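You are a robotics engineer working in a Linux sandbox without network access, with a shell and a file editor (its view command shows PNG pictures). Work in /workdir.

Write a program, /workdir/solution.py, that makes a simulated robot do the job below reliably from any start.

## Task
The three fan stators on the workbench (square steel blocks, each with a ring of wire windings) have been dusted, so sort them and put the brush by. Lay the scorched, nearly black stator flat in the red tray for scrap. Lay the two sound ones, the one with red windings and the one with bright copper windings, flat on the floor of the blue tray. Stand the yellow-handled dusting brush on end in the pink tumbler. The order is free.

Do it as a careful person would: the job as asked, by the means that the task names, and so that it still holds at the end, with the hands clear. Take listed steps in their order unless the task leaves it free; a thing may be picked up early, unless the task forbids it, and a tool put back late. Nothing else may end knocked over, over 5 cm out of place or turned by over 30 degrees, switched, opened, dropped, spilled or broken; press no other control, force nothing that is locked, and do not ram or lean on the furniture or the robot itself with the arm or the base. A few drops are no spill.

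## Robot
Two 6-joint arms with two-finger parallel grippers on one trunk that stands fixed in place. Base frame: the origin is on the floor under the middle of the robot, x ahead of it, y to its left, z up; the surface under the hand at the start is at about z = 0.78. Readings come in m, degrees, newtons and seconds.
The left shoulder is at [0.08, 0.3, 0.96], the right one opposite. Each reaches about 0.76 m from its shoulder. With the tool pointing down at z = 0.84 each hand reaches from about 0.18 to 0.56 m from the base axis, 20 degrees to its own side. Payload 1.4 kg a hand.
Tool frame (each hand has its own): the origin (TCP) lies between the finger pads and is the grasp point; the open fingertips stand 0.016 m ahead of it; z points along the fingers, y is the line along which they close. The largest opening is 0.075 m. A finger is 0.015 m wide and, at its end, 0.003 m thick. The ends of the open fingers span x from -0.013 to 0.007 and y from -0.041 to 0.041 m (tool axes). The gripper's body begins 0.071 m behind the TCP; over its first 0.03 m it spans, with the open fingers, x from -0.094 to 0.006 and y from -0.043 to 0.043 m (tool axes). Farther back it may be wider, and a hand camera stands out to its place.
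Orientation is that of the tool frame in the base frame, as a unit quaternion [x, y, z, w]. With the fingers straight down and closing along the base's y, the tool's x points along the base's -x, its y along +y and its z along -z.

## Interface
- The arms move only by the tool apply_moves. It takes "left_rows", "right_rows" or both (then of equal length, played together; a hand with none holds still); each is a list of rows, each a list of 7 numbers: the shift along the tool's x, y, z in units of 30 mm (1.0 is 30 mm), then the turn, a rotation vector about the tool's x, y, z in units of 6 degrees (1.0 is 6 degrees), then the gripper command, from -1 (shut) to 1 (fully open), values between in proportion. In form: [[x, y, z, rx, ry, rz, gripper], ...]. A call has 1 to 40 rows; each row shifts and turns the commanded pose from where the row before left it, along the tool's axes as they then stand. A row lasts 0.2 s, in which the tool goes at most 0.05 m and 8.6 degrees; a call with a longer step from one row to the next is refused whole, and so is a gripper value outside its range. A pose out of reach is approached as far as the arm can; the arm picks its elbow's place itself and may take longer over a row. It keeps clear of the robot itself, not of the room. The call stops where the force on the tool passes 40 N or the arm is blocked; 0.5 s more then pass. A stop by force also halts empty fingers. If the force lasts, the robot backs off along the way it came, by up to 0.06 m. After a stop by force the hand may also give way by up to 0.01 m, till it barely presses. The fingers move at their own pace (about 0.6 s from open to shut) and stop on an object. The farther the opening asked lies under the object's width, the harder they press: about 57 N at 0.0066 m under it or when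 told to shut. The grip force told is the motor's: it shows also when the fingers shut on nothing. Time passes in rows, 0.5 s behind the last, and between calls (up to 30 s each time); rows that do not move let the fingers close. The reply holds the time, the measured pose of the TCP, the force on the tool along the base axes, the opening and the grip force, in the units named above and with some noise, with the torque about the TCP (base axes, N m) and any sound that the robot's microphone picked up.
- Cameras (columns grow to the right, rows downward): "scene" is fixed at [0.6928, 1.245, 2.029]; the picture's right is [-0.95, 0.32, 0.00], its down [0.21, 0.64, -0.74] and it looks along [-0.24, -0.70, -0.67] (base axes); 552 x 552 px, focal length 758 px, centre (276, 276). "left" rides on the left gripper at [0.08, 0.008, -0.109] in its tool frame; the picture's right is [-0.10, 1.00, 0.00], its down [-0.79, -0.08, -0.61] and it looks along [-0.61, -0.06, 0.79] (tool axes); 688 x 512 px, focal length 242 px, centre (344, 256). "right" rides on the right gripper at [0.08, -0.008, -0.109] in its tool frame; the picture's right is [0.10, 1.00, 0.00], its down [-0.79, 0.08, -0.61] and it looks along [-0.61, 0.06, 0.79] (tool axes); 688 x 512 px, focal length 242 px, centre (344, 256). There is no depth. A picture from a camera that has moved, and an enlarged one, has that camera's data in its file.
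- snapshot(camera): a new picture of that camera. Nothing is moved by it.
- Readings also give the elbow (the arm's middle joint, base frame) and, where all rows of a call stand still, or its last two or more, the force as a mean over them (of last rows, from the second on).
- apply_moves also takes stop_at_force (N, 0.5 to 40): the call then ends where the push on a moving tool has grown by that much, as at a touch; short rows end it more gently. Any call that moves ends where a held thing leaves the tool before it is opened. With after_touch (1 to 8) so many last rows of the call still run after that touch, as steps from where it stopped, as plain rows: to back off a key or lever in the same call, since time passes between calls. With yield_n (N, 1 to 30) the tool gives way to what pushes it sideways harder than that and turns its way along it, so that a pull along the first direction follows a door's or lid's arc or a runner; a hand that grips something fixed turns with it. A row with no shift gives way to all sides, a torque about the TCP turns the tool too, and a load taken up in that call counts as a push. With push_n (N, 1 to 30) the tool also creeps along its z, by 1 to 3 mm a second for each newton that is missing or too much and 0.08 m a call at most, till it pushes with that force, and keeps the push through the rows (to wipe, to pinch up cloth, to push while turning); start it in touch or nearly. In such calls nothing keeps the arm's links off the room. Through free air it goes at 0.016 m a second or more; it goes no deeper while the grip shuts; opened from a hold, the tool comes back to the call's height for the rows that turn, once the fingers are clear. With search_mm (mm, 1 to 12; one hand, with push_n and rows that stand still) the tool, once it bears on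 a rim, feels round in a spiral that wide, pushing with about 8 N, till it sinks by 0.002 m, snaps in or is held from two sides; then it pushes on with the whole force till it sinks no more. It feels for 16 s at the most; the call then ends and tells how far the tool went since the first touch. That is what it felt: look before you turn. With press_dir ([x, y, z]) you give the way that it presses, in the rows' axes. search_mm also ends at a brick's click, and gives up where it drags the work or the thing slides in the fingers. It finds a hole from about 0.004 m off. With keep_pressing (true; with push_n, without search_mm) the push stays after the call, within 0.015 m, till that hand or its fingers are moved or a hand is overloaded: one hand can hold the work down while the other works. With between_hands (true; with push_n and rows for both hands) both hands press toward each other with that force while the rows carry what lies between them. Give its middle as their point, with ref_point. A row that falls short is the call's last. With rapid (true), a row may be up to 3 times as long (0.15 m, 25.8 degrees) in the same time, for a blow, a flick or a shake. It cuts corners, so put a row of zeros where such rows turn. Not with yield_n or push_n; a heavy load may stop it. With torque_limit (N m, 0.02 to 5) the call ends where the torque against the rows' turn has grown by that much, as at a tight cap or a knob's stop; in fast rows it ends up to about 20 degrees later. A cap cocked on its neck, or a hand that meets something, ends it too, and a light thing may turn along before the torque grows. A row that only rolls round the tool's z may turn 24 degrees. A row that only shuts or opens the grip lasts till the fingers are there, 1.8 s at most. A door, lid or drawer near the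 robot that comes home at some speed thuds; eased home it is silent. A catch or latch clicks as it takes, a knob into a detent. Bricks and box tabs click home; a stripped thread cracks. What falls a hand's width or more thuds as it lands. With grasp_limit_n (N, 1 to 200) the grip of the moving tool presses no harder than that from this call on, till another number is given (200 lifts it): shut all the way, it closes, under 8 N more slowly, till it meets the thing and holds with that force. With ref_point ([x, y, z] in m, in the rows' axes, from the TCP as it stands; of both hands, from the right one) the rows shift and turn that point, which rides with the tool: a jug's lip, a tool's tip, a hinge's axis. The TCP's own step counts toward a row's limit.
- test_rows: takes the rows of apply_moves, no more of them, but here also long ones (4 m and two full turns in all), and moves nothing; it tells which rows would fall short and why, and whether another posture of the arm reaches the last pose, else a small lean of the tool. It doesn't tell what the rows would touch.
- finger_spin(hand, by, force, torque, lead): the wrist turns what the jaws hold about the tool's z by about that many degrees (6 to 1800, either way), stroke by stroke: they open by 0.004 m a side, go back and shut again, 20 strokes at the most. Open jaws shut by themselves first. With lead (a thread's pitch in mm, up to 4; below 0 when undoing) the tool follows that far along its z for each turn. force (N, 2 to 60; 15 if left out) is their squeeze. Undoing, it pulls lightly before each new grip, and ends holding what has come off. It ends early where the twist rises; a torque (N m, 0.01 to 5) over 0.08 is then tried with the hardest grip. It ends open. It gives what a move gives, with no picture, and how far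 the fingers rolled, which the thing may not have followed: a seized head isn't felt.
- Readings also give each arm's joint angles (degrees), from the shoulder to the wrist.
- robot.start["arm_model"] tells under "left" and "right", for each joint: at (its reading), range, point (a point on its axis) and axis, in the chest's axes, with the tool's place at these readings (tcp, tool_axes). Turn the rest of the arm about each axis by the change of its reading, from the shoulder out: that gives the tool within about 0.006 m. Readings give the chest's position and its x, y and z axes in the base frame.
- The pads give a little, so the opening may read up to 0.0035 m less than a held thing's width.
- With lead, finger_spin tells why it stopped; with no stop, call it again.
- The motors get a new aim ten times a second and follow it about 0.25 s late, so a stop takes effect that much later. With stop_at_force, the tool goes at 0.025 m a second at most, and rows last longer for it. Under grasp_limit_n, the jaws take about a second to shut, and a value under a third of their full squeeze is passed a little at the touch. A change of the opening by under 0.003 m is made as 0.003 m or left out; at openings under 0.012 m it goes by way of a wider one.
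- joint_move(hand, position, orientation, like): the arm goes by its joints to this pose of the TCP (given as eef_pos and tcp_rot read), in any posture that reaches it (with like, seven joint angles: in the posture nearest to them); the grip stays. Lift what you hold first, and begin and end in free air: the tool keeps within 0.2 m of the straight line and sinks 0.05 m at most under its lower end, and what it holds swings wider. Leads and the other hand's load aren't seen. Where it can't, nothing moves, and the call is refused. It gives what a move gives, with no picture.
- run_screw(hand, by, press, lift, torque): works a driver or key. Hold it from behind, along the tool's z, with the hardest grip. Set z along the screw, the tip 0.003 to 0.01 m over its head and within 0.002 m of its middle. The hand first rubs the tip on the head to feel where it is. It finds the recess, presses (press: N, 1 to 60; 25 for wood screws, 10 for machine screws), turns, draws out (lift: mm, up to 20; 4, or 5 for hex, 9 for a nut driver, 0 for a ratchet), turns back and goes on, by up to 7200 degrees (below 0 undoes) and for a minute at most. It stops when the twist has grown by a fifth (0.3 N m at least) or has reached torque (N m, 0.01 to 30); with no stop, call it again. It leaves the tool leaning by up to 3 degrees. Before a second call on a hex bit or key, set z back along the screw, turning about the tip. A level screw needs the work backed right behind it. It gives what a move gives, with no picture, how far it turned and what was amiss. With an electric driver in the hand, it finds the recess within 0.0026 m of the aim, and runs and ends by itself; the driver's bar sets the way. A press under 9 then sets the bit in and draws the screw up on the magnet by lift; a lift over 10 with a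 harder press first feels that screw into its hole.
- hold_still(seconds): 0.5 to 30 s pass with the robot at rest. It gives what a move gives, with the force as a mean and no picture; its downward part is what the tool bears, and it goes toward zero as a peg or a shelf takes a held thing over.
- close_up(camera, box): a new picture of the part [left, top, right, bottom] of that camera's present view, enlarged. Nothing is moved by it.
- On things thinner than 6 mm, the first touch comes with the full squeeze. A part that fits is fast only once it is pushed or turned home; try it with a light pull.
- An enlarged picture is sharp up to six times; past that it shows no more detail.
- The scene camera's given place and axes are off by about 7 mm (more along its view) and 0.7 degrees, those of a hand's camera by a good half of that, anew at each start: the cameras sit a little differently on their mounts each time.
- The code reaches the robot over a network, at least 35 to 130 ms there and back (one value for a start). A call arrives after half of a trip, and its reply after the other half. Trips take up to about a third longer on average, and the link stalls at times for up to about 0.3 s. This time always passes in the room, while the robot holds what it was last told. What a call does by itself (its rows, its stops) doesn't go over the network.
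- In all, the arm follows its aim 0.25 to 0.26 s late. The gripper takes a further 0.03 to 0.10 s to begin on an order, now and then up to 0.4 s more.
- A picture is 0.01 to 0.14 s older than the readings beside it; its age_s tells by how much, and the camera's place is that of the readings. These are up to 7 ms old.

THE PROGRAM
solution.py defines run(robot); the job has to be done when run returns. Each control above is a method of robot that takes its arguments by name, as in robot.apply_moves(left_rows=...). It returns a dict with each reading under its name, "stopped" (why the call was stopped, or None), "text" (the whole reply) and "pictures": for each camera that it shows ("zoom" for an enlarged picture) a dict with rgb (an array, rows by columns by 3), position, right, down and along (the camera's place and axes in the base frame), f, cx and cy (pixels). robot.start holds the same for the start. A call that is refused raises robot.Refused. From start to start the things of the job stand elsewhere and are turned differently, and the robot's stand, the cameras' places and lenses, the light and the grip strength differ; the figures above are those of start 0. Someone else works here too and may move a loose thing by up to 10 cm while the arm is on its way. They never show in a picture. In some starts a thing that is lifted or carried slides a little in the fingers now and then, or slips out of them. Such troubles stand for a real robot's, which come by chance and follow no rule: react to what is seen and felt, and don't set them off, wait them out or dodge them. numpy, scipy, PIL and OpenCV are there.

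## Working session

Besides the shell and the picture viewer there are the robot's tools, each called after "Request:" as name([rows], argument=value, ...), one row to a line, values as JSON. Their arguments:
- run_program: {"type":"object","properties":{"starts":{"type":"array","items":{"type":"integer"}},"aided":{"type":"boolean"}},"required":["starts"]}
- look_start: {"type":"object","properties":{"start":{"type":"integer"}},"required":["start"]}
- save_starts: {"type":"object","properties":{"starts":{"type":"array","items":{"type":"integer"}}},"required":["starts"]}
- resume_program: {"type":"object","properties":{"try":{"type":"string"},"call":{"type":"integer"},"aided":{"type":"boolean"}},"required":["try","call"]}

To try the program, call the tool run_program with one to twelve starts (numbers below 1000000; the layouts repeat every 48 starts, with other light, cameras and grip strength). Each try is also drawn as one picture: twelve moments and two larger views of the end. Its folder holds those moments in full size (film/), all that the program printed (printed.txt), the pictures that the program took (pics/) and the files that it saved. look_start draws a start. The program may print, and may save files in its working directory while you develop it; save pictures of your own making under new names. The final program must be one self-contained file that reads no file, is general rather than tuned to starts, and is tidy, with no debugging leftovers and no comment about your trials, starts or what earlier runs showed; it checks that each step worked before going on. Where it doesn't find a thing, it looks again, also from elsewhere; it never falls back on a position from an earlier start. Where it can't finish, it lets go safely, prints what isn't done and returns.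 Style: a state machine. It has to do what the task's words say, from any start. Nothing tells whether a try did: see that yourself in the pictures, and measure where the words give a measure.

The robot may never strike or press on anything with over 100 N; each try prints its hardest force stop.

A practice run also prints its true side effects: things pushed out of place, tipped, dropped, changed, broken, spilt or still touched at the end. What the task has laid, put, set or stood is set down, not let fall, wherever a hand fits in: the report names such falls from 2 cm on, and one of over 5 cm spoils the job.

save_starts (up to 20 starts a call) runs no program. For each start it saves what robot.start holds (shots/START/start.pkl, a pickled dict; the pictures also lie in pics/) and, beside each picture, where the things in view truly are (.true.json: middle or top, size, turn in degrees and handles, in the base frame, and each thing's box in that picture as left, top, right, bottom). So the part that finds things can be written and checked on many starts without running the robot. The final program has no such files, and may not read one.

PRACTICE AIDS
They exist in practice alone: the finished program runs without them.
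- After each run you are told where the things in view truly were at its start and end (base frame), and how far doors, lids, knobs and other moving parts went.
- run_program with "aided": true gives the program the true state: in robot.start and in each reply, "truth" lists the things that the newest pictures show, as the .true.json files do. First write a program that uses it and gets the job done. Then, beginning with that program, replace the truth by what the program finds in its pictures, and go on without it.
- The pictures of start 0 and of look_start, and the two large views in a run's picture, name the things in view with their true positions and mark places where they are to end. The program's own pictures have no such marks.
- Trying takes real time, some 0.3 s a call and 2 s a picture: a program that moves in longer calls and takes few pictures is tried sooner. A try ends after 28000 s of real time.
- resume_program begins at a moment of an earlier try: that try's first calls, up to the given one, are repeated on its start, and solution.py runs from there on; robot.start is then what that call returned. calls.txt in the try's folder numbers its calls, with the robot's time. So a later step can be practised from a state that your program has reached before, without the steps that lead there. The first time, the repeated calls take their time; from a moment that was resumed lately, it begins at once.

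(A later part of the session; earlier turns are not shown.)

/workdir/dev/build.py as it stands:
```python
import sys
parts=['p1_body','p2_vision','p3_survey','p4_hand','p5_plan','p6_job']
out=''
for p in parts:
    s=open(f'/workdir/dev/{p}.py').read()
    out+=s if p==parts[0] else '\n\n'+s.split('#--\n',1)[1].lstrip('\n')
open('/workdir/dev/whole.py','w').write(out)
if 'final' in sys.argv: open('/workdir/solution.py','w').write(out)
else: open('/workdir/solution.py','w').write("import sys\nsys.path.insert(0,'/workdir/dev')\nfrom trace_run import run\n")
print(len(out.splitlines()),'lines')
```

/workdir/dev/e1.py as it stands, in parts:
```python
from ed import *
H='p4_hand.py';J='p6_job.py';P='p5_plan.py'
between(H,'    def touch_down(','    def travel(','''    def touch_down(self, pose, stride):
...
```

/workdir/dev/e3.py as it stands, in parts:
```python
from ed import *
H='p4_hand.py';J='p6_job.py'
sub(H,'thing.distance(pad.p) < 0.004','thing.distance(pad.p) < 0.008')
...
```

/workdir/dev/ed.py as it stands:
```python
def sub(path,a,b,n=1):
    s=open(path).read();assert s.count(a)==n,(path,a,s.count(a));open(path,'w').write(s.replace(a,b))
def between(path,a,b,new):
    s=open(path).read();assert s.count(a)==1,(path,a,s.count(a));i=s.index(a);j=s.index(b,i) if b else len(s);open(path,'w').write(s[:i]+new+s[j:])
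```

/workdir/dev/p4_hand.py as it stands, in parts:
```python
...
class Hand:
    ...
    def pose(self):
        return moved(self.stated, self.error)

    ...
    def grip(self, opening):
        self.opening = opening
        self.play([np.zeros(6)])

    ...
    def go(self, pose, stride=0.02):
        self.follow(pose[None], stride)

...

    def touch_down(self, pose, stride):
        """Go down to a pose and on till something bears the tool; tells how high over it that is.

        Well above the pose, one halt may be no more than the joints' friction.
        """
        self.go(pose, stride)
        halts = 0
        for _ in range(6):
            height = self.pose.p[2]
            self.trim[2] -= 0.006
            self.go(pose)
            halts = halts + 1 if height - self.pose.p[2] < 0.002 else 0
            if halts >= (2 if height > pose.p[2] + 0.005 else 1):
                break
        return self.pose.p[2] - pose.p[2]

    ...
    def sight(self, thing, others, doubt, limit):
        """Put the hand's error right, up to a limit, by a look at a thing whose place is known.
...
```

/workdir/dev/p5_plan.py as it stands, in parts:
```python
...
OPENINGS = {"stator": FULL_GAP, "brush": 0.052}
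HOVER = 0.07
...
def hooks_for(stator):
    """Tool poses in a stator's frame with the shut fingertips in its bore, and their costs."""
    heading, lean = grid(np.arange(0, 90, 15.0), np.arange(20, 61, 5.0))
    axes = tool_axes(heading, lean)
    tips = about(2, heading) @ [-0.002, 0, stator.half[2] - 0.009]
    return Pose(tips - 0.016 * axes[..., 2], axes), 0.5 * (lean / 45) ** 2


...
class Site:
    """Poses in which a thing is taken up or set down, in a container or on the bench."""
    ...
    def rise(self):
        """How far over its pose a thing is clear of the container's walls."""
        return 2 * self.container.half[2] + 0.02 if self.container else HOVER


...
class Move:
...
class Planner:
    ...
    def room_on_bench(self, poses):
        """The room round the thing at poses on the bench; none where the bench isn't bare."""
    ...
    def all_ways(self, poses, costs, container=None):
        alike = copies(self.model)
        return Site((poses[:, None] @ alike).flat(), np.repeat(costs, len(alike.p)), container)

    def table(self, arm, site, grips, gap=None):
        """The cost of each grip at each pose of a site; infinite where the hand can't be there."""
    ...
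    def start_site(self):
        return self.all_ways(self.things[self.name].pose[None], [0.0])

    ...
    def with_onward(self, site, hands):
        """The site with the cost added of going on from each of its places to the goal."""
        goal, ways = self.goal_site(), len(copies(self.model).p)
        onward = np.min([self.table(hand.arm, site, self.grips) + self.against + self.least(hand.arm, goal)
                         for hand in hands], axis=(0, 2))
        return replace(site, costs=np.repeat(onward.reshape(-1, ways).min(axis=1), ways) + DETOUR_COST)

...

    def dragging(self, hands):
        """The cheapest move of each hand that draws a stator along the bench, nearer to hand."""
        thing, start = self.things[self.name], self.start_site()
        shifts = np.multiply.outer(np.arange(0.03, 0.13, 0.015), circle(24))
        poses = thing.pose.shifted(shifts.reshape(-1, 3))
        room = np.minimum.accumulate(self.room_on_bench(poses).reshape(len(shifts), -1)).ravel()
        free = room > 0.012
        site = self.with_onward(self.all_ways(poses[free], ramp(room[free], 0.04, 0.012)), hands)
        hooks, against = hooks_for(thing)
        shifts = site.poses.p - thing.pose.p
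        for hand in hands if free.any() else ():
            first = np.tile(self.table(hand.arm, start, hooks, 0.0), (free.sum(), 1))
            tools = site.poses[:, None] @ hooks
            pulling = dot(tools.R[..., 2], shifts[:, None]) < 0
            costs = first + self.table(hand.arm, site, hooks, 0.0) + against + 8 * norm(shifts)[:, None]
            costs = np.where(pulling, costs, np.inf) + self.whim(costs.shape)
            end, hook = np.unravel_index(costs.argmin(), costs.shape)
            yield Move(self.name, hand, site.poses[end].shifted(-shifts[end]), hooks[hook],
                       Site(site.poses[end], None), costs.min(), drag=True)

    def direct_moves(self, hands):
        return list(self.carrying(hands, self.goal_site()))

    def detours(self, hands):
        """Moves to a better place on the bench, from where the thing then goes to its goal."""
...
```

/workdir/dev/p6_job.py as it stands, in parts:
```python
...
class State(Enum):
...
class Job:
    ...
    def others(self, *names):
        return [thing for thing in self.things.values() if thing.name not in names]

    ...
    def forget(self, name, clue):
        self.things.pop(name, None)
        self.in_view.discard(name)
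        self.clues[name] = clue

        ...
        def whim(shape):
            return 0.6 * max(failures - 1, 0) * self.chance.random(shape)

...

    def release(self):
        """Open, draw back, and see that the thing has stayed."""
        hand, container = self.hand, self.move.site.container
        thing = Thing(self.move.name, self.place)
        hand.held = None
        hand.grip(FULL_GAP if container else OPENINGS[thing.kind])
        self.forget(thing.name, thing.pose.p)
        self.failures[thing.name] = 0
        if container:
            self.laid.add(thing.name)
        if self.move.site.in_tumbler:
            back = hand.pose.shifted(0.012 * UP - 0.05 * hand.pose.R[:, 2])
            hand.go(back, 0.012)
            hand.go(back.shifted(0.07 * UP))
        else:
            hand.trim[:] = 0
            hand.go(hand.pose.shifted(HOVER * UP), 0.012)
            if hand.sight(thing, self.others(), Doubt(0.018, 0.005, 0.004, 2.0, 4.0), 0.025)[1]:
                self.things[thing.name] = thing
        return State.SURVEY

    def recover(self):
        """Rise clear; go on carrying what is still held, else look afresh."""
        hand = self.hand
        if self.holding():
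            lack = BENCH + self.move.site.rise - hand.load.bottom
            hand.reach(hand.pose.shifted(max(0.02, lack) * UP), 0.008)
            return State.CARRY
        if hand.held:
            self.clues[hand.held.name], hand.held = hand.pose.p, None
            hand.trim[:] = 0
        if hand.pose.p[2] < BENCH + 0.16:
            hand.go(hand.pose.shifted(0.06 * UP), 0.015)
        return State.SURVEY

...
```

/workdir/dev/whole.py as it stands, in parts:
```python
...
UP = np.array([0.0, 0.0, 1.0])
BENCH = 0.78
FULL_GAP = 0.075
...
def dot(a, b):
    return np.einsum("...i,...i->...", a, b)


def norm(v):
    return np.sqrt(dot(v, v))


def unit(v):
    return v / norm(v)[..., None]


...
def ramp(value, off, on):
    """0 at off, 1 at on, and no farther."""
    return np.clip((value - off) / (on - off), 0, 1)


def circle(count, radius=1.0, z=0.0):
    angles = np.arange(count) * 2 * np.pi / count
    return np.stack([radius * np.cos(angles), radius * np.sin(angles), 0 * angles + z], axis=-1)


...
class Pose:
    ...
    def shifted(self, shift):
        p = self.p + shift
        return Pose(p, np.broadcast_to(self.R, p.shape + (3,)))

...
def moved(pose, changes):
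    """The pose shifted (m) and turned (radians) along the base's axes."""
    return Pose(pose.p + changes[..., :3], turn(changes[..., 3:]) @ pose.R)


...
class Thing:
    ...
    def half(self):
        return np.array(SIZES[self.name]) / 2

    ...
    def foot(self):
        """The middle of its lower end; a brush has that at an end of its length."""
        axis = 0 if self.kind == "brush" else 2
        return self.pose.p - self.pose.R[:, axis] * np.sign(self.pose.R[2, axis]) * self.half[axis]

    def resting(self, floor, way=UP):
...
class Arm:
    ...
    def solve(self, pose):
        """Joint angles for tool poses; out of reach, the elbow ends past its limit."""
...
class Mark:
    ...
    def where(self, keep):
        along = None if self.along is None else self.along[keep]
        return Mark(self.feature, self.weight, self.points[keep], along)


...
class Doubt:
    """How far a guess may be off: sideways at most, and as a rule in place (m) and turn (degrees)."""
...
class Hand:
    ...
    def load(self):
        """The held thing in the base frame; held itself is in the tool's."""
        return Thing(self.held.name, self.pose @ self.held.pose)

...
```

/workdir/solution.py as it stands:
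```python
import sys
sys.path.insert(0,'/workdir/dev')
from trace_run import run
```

View /workdir/runs/025_start181/film.png

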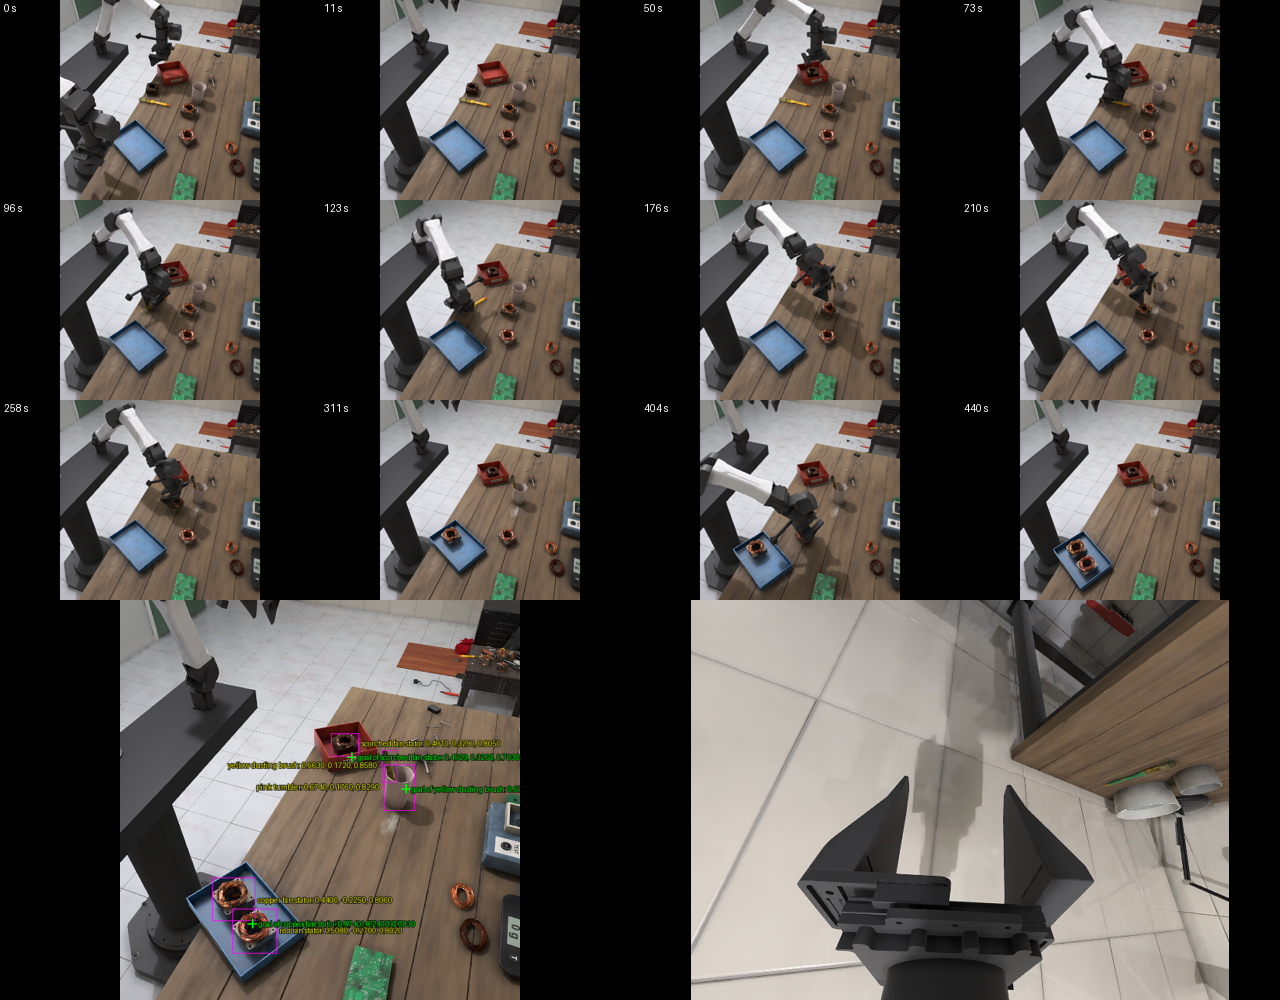

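```bash
cd /workdir/dev; cat fits.py; python3 - <<'E'
import pickle,numpy as np
for f in pickle.load(open('/workdir/runs/025_start181/fits.pkl','rb')):
    if 253<=f['n']<=326 and f['state'] in('survey',) and f['name'] in('blue tray','copper stator'): print(f['n'],f['name'],np.round(f['p'],3),round(np.degrees(np.arctan2(f['R'][1,0],f['R'][0,0]))),round(f['match'],2),f['truth'] and f['truth']['centre'],len(f['guess']),np.round(f['guess'][0][0],3))
E
cat p3_survey.py
```

```text
"""python3 fits.py RUN:from-to[:part,part] ... : draw the fits"""
import sys,pickle,glob,cv2,numpy as np
def drawfit(e,w):
    rgb=cv2.imdecode(e['rgb'],1);k=w/max(rgb.shape[:2]);im=cv2.resize(rgb,None,fx=k,fy=k,interpolation=cv2.INTER_AREA)
    for f,wt,P in e['marks']:
        l=(P-e['pose'][0])@e['pose'][1]
        for u,v in (e['c']+e['f']*l[:,:2]/np.maximum(l[:,2:],.005))*k:
            if wt>0 and abs(u)<1e4 and abs(v)<1e4: cv2.circle(im,(int(u*8-4),int(v*8-4)),24 if f=='hole' else 5,(0,255,0) if f in('edge','hole') else (0,255,255),1 if f=='hole' else -1,cv2.LINE_AA,3)
    c=np.zeros((w,w,3),np.uint8);c[:im.shape[0],:im.shape[1]]=im[:w,:w];t=f"{e['n']} {e['state'][:7]} {e['name'][:10]} {e['match']:.2f}"
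    cv2.putText(c,t,(2,12),0,.42,(0,0,0),3);cv2.putText(c,t,(2,12),0,.42,(255,255,255));return c
def save(ims,cols):
    while len(ims)%cols: ims.append(ims[0]*0)
    cv2.imwrite('/workdir/view/a.png',np.vstack([np.hstack(ims[i:i+cols]) for i in range(0,len(ims),cols)])[...,::-1])
def run_fits(r): return pickle.load(open(sorted(glob.glob(f'/workdir/runs/*start{r}' if '_' not in r else f'/workdir/runs/{r}'))[-1]+'/fits.pkl','rb'))
def pick(args):
    out=[]
    for a in args:
        r,span,*parts=a.split(':');lo,hi=(span.split('-')*2)[:2];parts=parts[0].split(',') if parts else ['']
        out+=[e for e in run_fits(r) if int(lo)<=e['n']<=int(hi) and any(k in e['name']+e['state'] for k in parts)]
    return out
if __name__=='__main__':
    F=pick(sys.argv[1:]);cols=3 if len(F)<=3 else 4 if len(F)<=8 else 5 if len(F)<=10 else 6;save([drawfit(e,min(380,1500//cols)) for e in F[:24]],cols);print(len(F))
259 blue tray [ 0.503 -0.168  0.794] 153 0.63 [0.502, -0.17, 0.794] 12 [ 0.57  -0.18   0.794]
260 blue tray [ 0.503 -0.167  0.794] 153 0.62 [0.502, -0.17, 0.794] 12 [ 0.47  -0.1    0.794]
261 blue tray [ 0.466 -0.151  0.794] 151 0.29 [0.502, -0.17, 0.794] 12 [ 0.37  -0.18   0.794]
262 copper stator [0.493 0.326 0.806] 38 0.72 [0.466, -0.151, 0.806] 6 [0.492 0.328 0.806]
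263 copper stator [ 0.685 -0.069  0.804] 52 0.44 [0.466, -0.151, 0.806] 6 [ 0.685 -0.062  0.804]
264 copper stator [ 0.467 -0.149  0.806] 63 0.79 [0.466, -0.151, 0.806] 6 [ 0.467 -0.15   0.806]
264 copper stator [ 0.467 -0.149  0.806] 63 0.79 [0.466, -0.151, 0.806] 1 [ 0.467 -0.149  0.806]
284 blue tray [ 0.49  -0.234  0.794] 139 0.55 [0.502, -0.17, 0.794] 12 [ 0.55  -0.26   0.794]
285 blue tray [ 0.491 -0.234  0.794] 139 0.54 [0.502, -0.17, 0.794] 12 [ 0.44  -0.16   0.794]
286 copper stator [0.493 0.326 0.806] 38 0.72 [0.46, -0.21, 0.806] 6 [0.492 0.328 0.806]
287 copper stator [ 0.685 -0.069  0.804] 52 0.44 [0.46, -0.21, 0.806] 6 [ 0.685 -0.062  0.804]
288 copper stator [ 0.447 -0.196  0.806] 45 0.27 [0.46, -0.21, 0.806] 6 [ 0.467 -0.15   0.806]
289 copper stator [ 0.861 -0.076  0.804] 50 0.27 [0.46, -0.21, 0.806] 6 [ 0.863 -0.048  0.804]
290 copper stator [ 0.46  -0.208  0.806] 48 0.81 [0.46, -0.21, 0.806] 6 [ 0.465 -0.203  0.806]
290 copper stator [ 0.46  -0.208  0.806] 48 0.81 [0.46, -0.21, 0.806] 1 [ 0.46  -0.208  0.806]
320 blue tray [ 0.474 -0.246  0.794] 149 0.57 [0.474, -0.247, 0.794] 12 [ 0.54  -0.26   0.794]
321 blue tray [ 0.474 -0.246  0.794] 149 0.55 [0.474, -0.247, 0.794] 12 [ 0.39  -0.21   0.794]
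322 copper stator [0.493 0.326 0.806] 38 0.72 [0.44, -0.225, 0.806] 6 [0.492 0.328 0.806]
323 copper stator [ 0.591 -0.095  0.804] 50 0.47 [0.44, -0.225, 0.806] 6 [ 0.569 -0.094  0.804]
324 copper stator [ 0.441 -0.224  0.806] 59 0.8 [0.44, -0.225, 0.806] 6 [ 0.461 -0.209  0.806]
324 copper stator [ 0.441 -0.224  0.806] 59 0.8 [0.44, -0.225, 0.806] 1 [ 0.441 -0.224  0.806]
from p2_vision import *
#--

# ---------------------------------------------------------------- cameras

# The least match with which a thing counts as seen.
SEEN = {"stator": 0.42, "brush": 0.45, "tumbler": 0.4, "tray": 0.38}
SURE = 0.55
SEEN_IN_HAND = {"stator": 0.3, "brush": 0.45}

# Glow and hue of each stator's windings, and how much these vary.
WINDING_COLOURS = {"scorched stator": (0.1, 0.11), "red stator": (0.85, 0.24),
                   "copper stator": (0.75, 0.08)}
WINDING_SPREAD = np.array([0.2, 0.06])


class Camera:
    """A camera on a hand, or the scene camera that watches both, with its stated place put right."""

    def __init__(self, robot, name, hand=None, watched=()):
        self.robot, self.name, self.hand, self.watched = robot, name, hand, watched
        self.whole = Picture.read(robot.start["pictures"][name])
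        self.seat = hand.stated.inverse() @ self.whole.pose if hand else self.whole.pose
        self.cast = colour_cast(self.whole)
        self.error, self.trust = ORIGIN, 0.0

    @property
    def pose(self):
        return (self.hand.pose if self.hand else ORIGIN) @ self.seat @ self.error

    def snapshot(self, box=None):
        if box:
            reply = self.robot.close_up(camera=self.name, box=box)
        else:
            reply = self.robot.snapshot(camera=self.name)
        picture = Picture.read(reply["pictures"]["zoom" if box else self.name])
        return replace(picture, rgb=(picture.rgb.astype(np.float32) + 8) / self.cast - 8)

    def put_right(self, picture):
        belief = self.hand.pose @ self.hand.stated.inverse() if self.hand else ORIGIN
        return replace(picture, pose=belief @ picture.pose @ self.error)

    def calibrate(self):
        """Find the camera's true seat from the empty fingers or the trunk, until that is sure."""
        if self.trust > (0.9 if self.hand else 0.4):
            return
        picture = self.snapshot()
        if self.hand:
            marks = finger_marks(self.hand.stated, self.hand.gap)
            error, match = mount_error(picture, marks, 0.004, 0.3)
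        else:
            error, match = mount_error(picture, plate_marks(picture.pose.p), 0.007, 0.5)
        if match > max(self.trust, 0.3):
            self.error, self.trust = error, match

    def overview(self):
        picture = self.put_right(self.snapshot())
        return View(picture, 1.25 * (picture.pose.p[2] - BENCH))

    def view(self, thing, margin, others=()):
        """An enlarged view of a thing and a margin round it; None if that is out of the picture."""
        whole = replace(self.whole, pose=self.pose)
        radius = norm(thing.half[:2]) + margin
        outline = [circle(12, radius, z) for z in (-radius / 2, radius / 2)]
        pixels = whole.project(thing.pose.p + np.concatenate(outline))
        low = np.clip(pixels.min(axis=0), 0, whole.size).astype(int)
        high = np.clip(pixels.max(axis=0), 0, whole.size).astype(int)
        if (high - low).min() < 12:
            return None
        small = (high - low).max() < 0.75 * whole.size.max()
        picture = self.snapshot([*low.tolist(), *high.tolist()] if small else None)
        if self.hand:
            balls = carried(self.hand.pose, self.hand.arm.hand_balls(self.hand.gap)[:-3])
        else:
            balls = np.concatenate([hand.balls() for hand in self.watched])
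        solids = [trunk_distance] + [other.distance for other in others
                                     if norm(other.pose.p - thing.pose.p) < 0.25]
        return View(self.put_right(picture), norm(thing.pose.p - whole.pose.p), solids, balls)


def levelled(thing, pivot):
    """The thing turned about a pivot till the one of its axes that is most upright is quite so."""
    axis = thing.pose.R[:, np.abs(thing.pose.R[2]).argmax()]
    if abs(axis[2]) < 0.98:
        return thing
    righting = turn(np.cross(axis * np.sign(axis[2]), UP))
    return Thing(thing.name, Pose(pivot + righting @ (thing.pose.p - pivot), righting @ thing.pose.R))


class Survey:
    """What one camera makes out of the job's things from where it is."""

    def __init__(self, camera, known, clues):
        self.camera, self.known, self.clues = camera, known, clues
        self.overview = camera.overview()
        self.found = {}
        self.stators = []  # each with its view, not yet named
        for name in ("tumbler", "red tray", "blue tray"):
            self.keep(*self.best_lying(name))
        self.find_stators()
        self.find_brush()

    def keep(self, thing, match):
        if thing and match > SEEN[thing.kind]:
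            self.found[thing.name] = thing

    def others(self, name):
        """The things that may hide this one."""
        return [thing for thing in self.found.values() if thing.name != name]

    def fit_resting(self, view, name, spot, turns, reach, tilt=0.0):
        """The best fit of a thing that rests on the bench or in a tray, in one of some turns."""
        ray, hand = spot - view.eye, self.camera.hand
        middle = Thing(name, Pose(spot, np.eye(3))).resting(BENCH, ray if "tray" not in name else UP)
        floor = floor_at(spot, self.others(name)) if name in GOALS else BENCH
        guesses = [Thing(name, Pose(middle.pose.p, R)).resting(floor, ray) for R in turns]
        doubt = Doubt(reach, 1.0, 0.008 if hand or tilt else 0.0, max(tilt, 4.0 * bool(hand)), 90.0)
        thing, match = fit(view, guesses, doubt)
        thing = levelled(thing, hand.pose.p if hand else thing.pose.p)
        return thing.resting(floor, thing.pose.p - view.eye), match

    def best_lying(self, name):
        reach = 0.09 if "tray" in name else 0.06
        span = {"tumbler": 1, "red tray": 90, "blue tray": 180, "brush": 360}[name]
        best = None, 0.0
        for spot in spots(self.overview, name, 3):
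            view = self.camera.view(Thing(name, Pose(spot, np.eye(3))), reach * 0.6, self.others(name))
            if view and best[1] < 0.7:
                found = self.fit_resting(view, name, spot, about(2, np.arange(0, span, 15.0)), reach)
                best = max(best, found, key=lambda result: result[1])
            if best[1] >= 0.7:
                break
        return best

    def stator_trials(self, last):
        """Places to try for a stator, and whether for one that leans or stands on edge there.

        First come their last places and where wire shows, then round the places where one is
        lost. Only there can one have tipped.
        """
        wire = spots(self.overview, STATORS[0], 12, self.found.get("red tray"))
        for spot in last + wire:
            yield spot, False
        lost = [place for place in last if self.is_free(place, 0.05)]
        for spot in wire + lost:
            if any(norm(spot - place) < 0.16 for place in lost):
                yield spot, True
        for place in lost:
            for step in circle(6, 0.055):
                yield from ((place + step, False), (place + step, True))

    def is_free(self, place, room):
        return all(norm(place - stator.pose.p) > room for stator, _ in self.stators)

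    def find_stators(self):
        spin, tilt = grid(np.arange(0, 360, 20.0), [30.0, 60.0, 90.0])
        lying, leaning = about(2, np.arange(0, 90, 15.0)), about(2, spin) @ about(0, tilt)
        last = [self.known[name].pose.p if name in self.known else self.clues[name]
                for name in STATORS if name in self.known or name in self.clues]
        last, unsure = [np.append(place[:2], BENCH + 0.025) for place in last], []
        for spot, tipped in self.stator_trials(last):
            if len(self.stators) == len(STATORS):
                break
            guess = Thing(STATORS[0], Pose(spot, np.eye(3)))
            view = self.is_free(spot, 0.045) and self.camera.view(guess, 0.035, self.others(guess.name))
            if not view:
                continue
            fits = [self.fit_resting(view, name, spot, leaning if tipped else lying, 0.036, 12.0 * tipped)
                    for name in ("red stator", "copper stator")]
            stator, match = max(fits, key=lambda result: result[1])
            match -= 0.06 * tipped
            if match > SURE and self.is_free(stator.pose.p, 0.04):
                self.stators.append((stator, view))
            elif match > SEEN["stator"] and any(norm(spot - place) < 0.16 for place in last):
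                unsure.append((match, stator, view))
        for _, stator, view in sorted(unsure, key=lambda result: -result[0]):
            if len(self.stators) < len(STATORS) and self.is_free(stator.pose.p, 0.04):
                self.stators.append((stator, view))
        self.name_stators()

    def name_stators(self):
        """Tell them apart by their windings' colours and by where they were before."""
        costs = np.zeros((len(self.stators), len(STATORS)))
        for i, (stator, view) in enumerate(self.stators):
            colour = winding_colour(view, stator)
            for j, name in enumerate(STATORS):
                gone = norm(self.known[name].pose.p - stator.pose.p) if name in self.known else 1.0
                stayed = ramp(gone, 0.07, 0.035) if self.camera.hand else ramp(gone, 0.04, 0.02)
                costs[i, j] = norm((colour - WINDING_COLOURS[name]) / WINDING_SPREAD) ** 2 - 25 * stayed
        for i, j in zip(*linear_sum_assignment(costs)):
            stator, view = self.stators[i]
            tilt = 0.0 if stator.is_flat else 6.0
            self.found[STATORS[j]], _ = self.fit_resting(
                view, STATORS[j], stator.pose.p, stator.pose.R[None], 0.012, tilt)

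    def find_brush(self):
        """Unless it plainly lies on the bench, a stood or lost brush may be in the tumbler."""
        tumbler = self.found.get("tumbler", self.known.get("tumbler"))
        lying, match = self.best_lying("brush")
        self.keep(lying, match)
        if "brush" in self.known:
            doubtful = abs(self.known["brush"].pose.R[2, 0]) > 0.8
        else:
            doubtful = "brush" in self.clues
        if tumbler and doubtful and match < 0.7:
            self.keep(*self.brush_in(tumbler))

    def brush_in(self, tumbler):
        """Often seen end on, a standing brush is judged by how much of its colour shows."""
        view = self.camera.view(Thing("brush", tumbler.pose.shifted(0.06 * UP)), 0.0, [tumbler])
        if view is None:
            return None, 0.0
        x, y = np.meshgrid(*[np.arange(-0.06, 0.061, 0.002)] * 2)
        over = tumbler.pose.p + np.stack([x, y, 0 * x + 0.075], axis=-1)
        area = view.sample("straw", view.picture.project(over), 1.0).sum() * 0.002 ** 2
        way, lean, spin, end = grid(np.arange(0, 360, 60.0), [16.0], [0.0, 60.0, 120.0], [-90.0, 90.0])
        turns = about(2, way) @ about(1, lean) @ about(2, spin) @ about(1, end)
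        guesses = [Thing("brush", Pose(tumbler.pose.p + 0.036 * R[:, 0] * np.sign(R[2, 0]), R))
                   for R in turns]
        brush, _ = fit(view, guesses, Doubt(0.012, 0.008, 0.004, 8.0, 45.0))
        return brush if tumbler.holds(brush) else guesses[0], area / (4 * np.prod(brush.half[1:]))
```

```bash
cd /workdir/dev; cat ed.py; cat t26.py; cp -r /workdir/dev /tmp/dev_ctx6_start 2>/dev/null; grep -n "hand.go(hand.pose.shifted\|hand.go(self.hand.pose\|hand.reach(hand.pose\|trim\[" p6_job.py
```

```text
def sub(path,a,b,n=1):
    s=open(path).read();assert s.count(a)==n,(path,a,s.count(a));open(path,'w').write(s.replace(a,b))
def between(path,a,b,new):
    s=open(path).read();assert s.count(a)==1,(path,a,s.count(a));i=s.index(a);j=s.index(b,i) if b else len(s);open(path,'w').write(s[:i]+new+s[j:])
"""planner over all layouts, sequentially"""
from vt import *
from common import *
import whole as W
class H: pass
hands=[]
for n,s in(('L',1),('R',-1)):
    h=H();h.arm=W.Arm(s);h.name=n;hands.append(h)
class OV:
    def __init__(s,eye): s.eye=eye;s.picture=s
    def project(s,p): return p
    def sample(s,n,p,h): return np.ones(p.shape[:-1])
for s in ([int(a) for a in sys.argv[1:]] or range(48)):
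    T={NAMES[t['name']]:W.Thing(NAMES[t['name']],W.Pose(np.array(t['centre'],float),about(2,float(t['yaw'])))) for t in truth(s) if t['name'] in NAMES and 'centre' in t}
    J=W.Job.__new__(W.Job);J.hands=hands;J.things=T;J.overview=OV(np.array(load(s)['pictures']['scene']['position']));J.tries=Counter();J.failures=Counter();J.laid=set();J.chance=np.random.default_rng(0)
    o=[];t0=time.time();hard=False
    while J.choose() is W.State.APPROACH:
        m=J.move;J.failures[m.name]=0
        if m.drag: P=m.site.poses
        else:
            c=J.planner(m.name,0,True).table(m.hand.arm,m.site,m.grip[None])[:,0];P=m.site.poses[c.argmin()]
        T[m.name]=W.Thing(m.name,P);g=m.pick@m.grip
        if m.site.container: J.laid.add(m.name)
        if m.cost>2.5 or not m.site.container: o.append(f"{m.name[:3]}{m.hand.name}{m.cost:.1f}/{np.degrees(np.arcsin(-g.R[2,0])):.0f}"+('D'+mm((P.p-m.pick.p)[:2]) if m.drag else '' if m.site.container else 'S')+('down' if m.name=='brush' and m.grip.p[0]<0 else ''))
    left=[n for n in GOALS if not J.placed(n)]
    if o or left: print(s,' '.join(o),'LEFT '+str(left) if left else '',f'{time.time()-t0:.0f}s')
93:                self.hand.go(self.hand.pose.shifted(0.09 * UP), 0.04)
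198:        hand.trim[:] = 0
199:        hand.go(hand.pose.shifted(HOVER * UP), 0.012)
205:        hand.trim[2] = min(hand.trim[2], 0)
234:        hand.trim[2] = 0.015 if load.kind == "stator" else 0.0
380:            hand.trim[:] = 0
381:            hand.go(hand.pose.shifted(HOVER * UP), 0.012)
391:            hand.reach(hand.pose.shifted(max(0.02, lack) * UP), 0.008)
395:            hand.trim[:] = 0
397:            hand.go(hand.pose.shifted(0.06 * UP), 0.015)
405:                hand.go(hand.pose.shifted((BENCH - hand.load.bottom) * UP), 0.008)
408:            hand.go(hand.pose.shifted(HOVER * UP), 0.015)
```

```bash
cd /workdir/dev; python3 t26.py > /tmp/plan_before.txt 2>&1 &
cd /workdir/dev; sleep 3; python3 - <<'E'
from ed import *
sub('p4_hand.py','''    def touch_down(self, pose, stride):''','''    def rise(self, height, stride):
        """Go up with empty fingers; inward too, if the arm is too stretched to go straight up."""
        inward = unit((self.arm.base - self.pose.p) * [1, 1, 0])
        poses = self.pose.shifted(height * UP + np.outer(np.arange(0, 0.05, 0.01), inward))
        stretched = self.arm.solve(moved(poses, -self.error))[:-1, 2] < self.arm.low[2]
        self.trim = np.zeros(6)
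        self.go(poses[stretched.sum()], stride)

    def touch_down(self, pose, stride):''')
sub('p6_job.py','self.hand.go(self.hand.pose.shifted(0.09 * UP), 0.04)','self.hand.rise(0.09, 0.04)')
sub('p6_job.py','''        hand.trim[:] = 0
        hand.go(hand.pose.shifted(HOVER * UP), 0.012)
        return State.SURVEY
''','''        hand.rise(HOVER, 0.012)
        return State.SURVEY
''')
between('p6_job.py','    def release(self):','    def recover(self):','''    def release(self):
        """Open, draw back, and see that the thing has stayed."""
        hand, site = self.hand, self.move.site
        thing = Thing(self.move.name, self.place)
        if site.in_tumbler:  # no more pressing, or the fingers would sink onto the rim
            hand.trim[2] = 0.0
            hand.go(hand.pose)
        hand.held = None
        hand.grip(FULL_GAP if site.container else OPENINGS[thing.kind])
        self.forget(thing.name, thing.pose.p)
        self.failures[thing.name] = 0
        if site.container:
            self.laid.add(thing.name)
        if site.in_tumbler:
            hand.rise(0.035, 0.008)
            hand.go(hand.pose.shifted(0.05 * (UP - hand.pose.R[:, 2])), 0.015)
        else:
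            hand.rise(HOVER, 0.012)
            if hand.sight(thing, self.others(), Doubt(0.018, 0.005, 0.004, 2.0, 4.0), 0.025)[1]:
                self.things[thing.name] = thing
        return State.SURVEY

''')
sub('p6_job.py','''            self.clues[hand.held.name], hand.held = hand.pose.p, None
            hand.trim[:] = 0
        if hand.pose.p[2] < BENCH + 0.16:
            hand.go(hand.pose.shifted(0.06 * UP), 0.015)
''','''            self.clues[hand.held.name], hand.held = hand.pose.p, None
        if hand.pose.p[2] < BENCH + 0.16:
            hand.rise(0.06, 0.015)
''')
sub('p6_job.py','hand.go(hand.pose.shifted(HOVER * UP), 0.015)','hand.rise(HOVER, 0.015)')
between('p5_plan.py','    def dragging(self, hands):','    def direct_moves','''    def dragging(self, hands):
        """The cheapest move of each hand that draws a stator along the bench, nearer to hand."""
        thing, start = self.things[self.name], self.start_site()
        lengths = np.arange(0.03, 0.13, 0.015)
        poses = thing.pose.shifted(np.multiply.outer(lengths, circle(24)).reshape(-1, 3))
        room = np.minimum.accumulate(self.room_on_bench(poses).reshape(len(lengths), -1)).ravel()
        free = room > 0.012
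        ends = self.all_ways(poses[free], ramp(room[free], 0.04, 0.012))
        onward = self.with_onward(ends, hands).costs
        hooks, against = hooks_for(thing)
        shifts = ends.poses.p - thing.pose.p
        pulling = dot((ends.poses[:, None] @ hooks).R[..., 2], shifts[:, None]) < 0
        for hand in hands if free.any() else ():
            first, last = self.table(hand.arm, start, hooks, 0.0), self.table(hand.arm, ends, hooks, 0.0)
            along = np.full((free.size,) + first.shape, np.inf)
            along[free] = np.maximum(first, last.reshape((-1,) + first.shape))
            worst = np.maximum.accumulate(along.reshape(len(lengths), -1)).reshape(along.shape)[free]
            costs = worst.reshape(last.shape) + last + against + (onward + 8 * norm(shifts))[:, None]
            costs = np.where(pulling, costs, np.inf) + self.whim(costs.shape)
            end, hook = np.unravel_index(costs.argmin(), costs.shape)
            yield Move(self.name, hand, ends.poses[end].shifted(-shifts[end]), hooks[hook],
                       Site(ends.poses[end], None), costs.min(), drag=True)

''')
E
python3 build.py; python3 t26.py > /tmp/plan_after.txt 2>&1; wait; sed 's/ [0-9]*s$//' /tmp/plan_before.txt > /tmp/a; sed 's/ [0-9]*s$//' /tmp/plan_after.txt > /tmp/b; diff /tmp/a /tmp/b; nproc
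```

```text
1848 lines
6c6
< 23 bruL2.5/30S copR4.7/55D[-101,-27] 
---
> 23 bruL2.5/30S copR5.1/55D[-90,0] 
8c8
< 27 copR3.7/45D[-116,-31] 
---
> 27 copR3.7/45D[-104,-60] 
13c13
< 37 bruL1.9/5S copL4.7/50D[-26,-15] redR8.4/55D[-120,0] 
---
> 37 bruL1.9/5S copL4.7/50D[-26,-15] redR8.4/55D[-116,31] 
2
```

```bash
cd /workdir/dev; python3 - <<'E'
from ed import *
sub('p1_body.py','''        """The middle of its lower end; a brush has that at an end of its length."""
        axis = 0 if self.kind == "brush" else 2
        return self.pose.p - self.pose.R[:, axis] * np.sign(self.pose.R[2, axis]) * self.half[axis]
''','''        """The middle of a stator's lower face or a standing brush's lower end; else its middle."""
        axis = 0 if self.kind == "brush" else 2
        return self.pose.p - self.pose.R[:, axis] * np.round(self.pose.R[2, axis]) * self.half[axis]
''')
E
python3 build.py; grep -n "\.foot" whole.py
```

```text
1848 lines
223:            return abs(thing.pose.R[2, 0]) > 0.8 and self.distance(thing.foot) < 0.003
1746:        hand.error[:3] += seen.foot - load.foot + ray * dot(hand.pose.p - gripped, ray)
```

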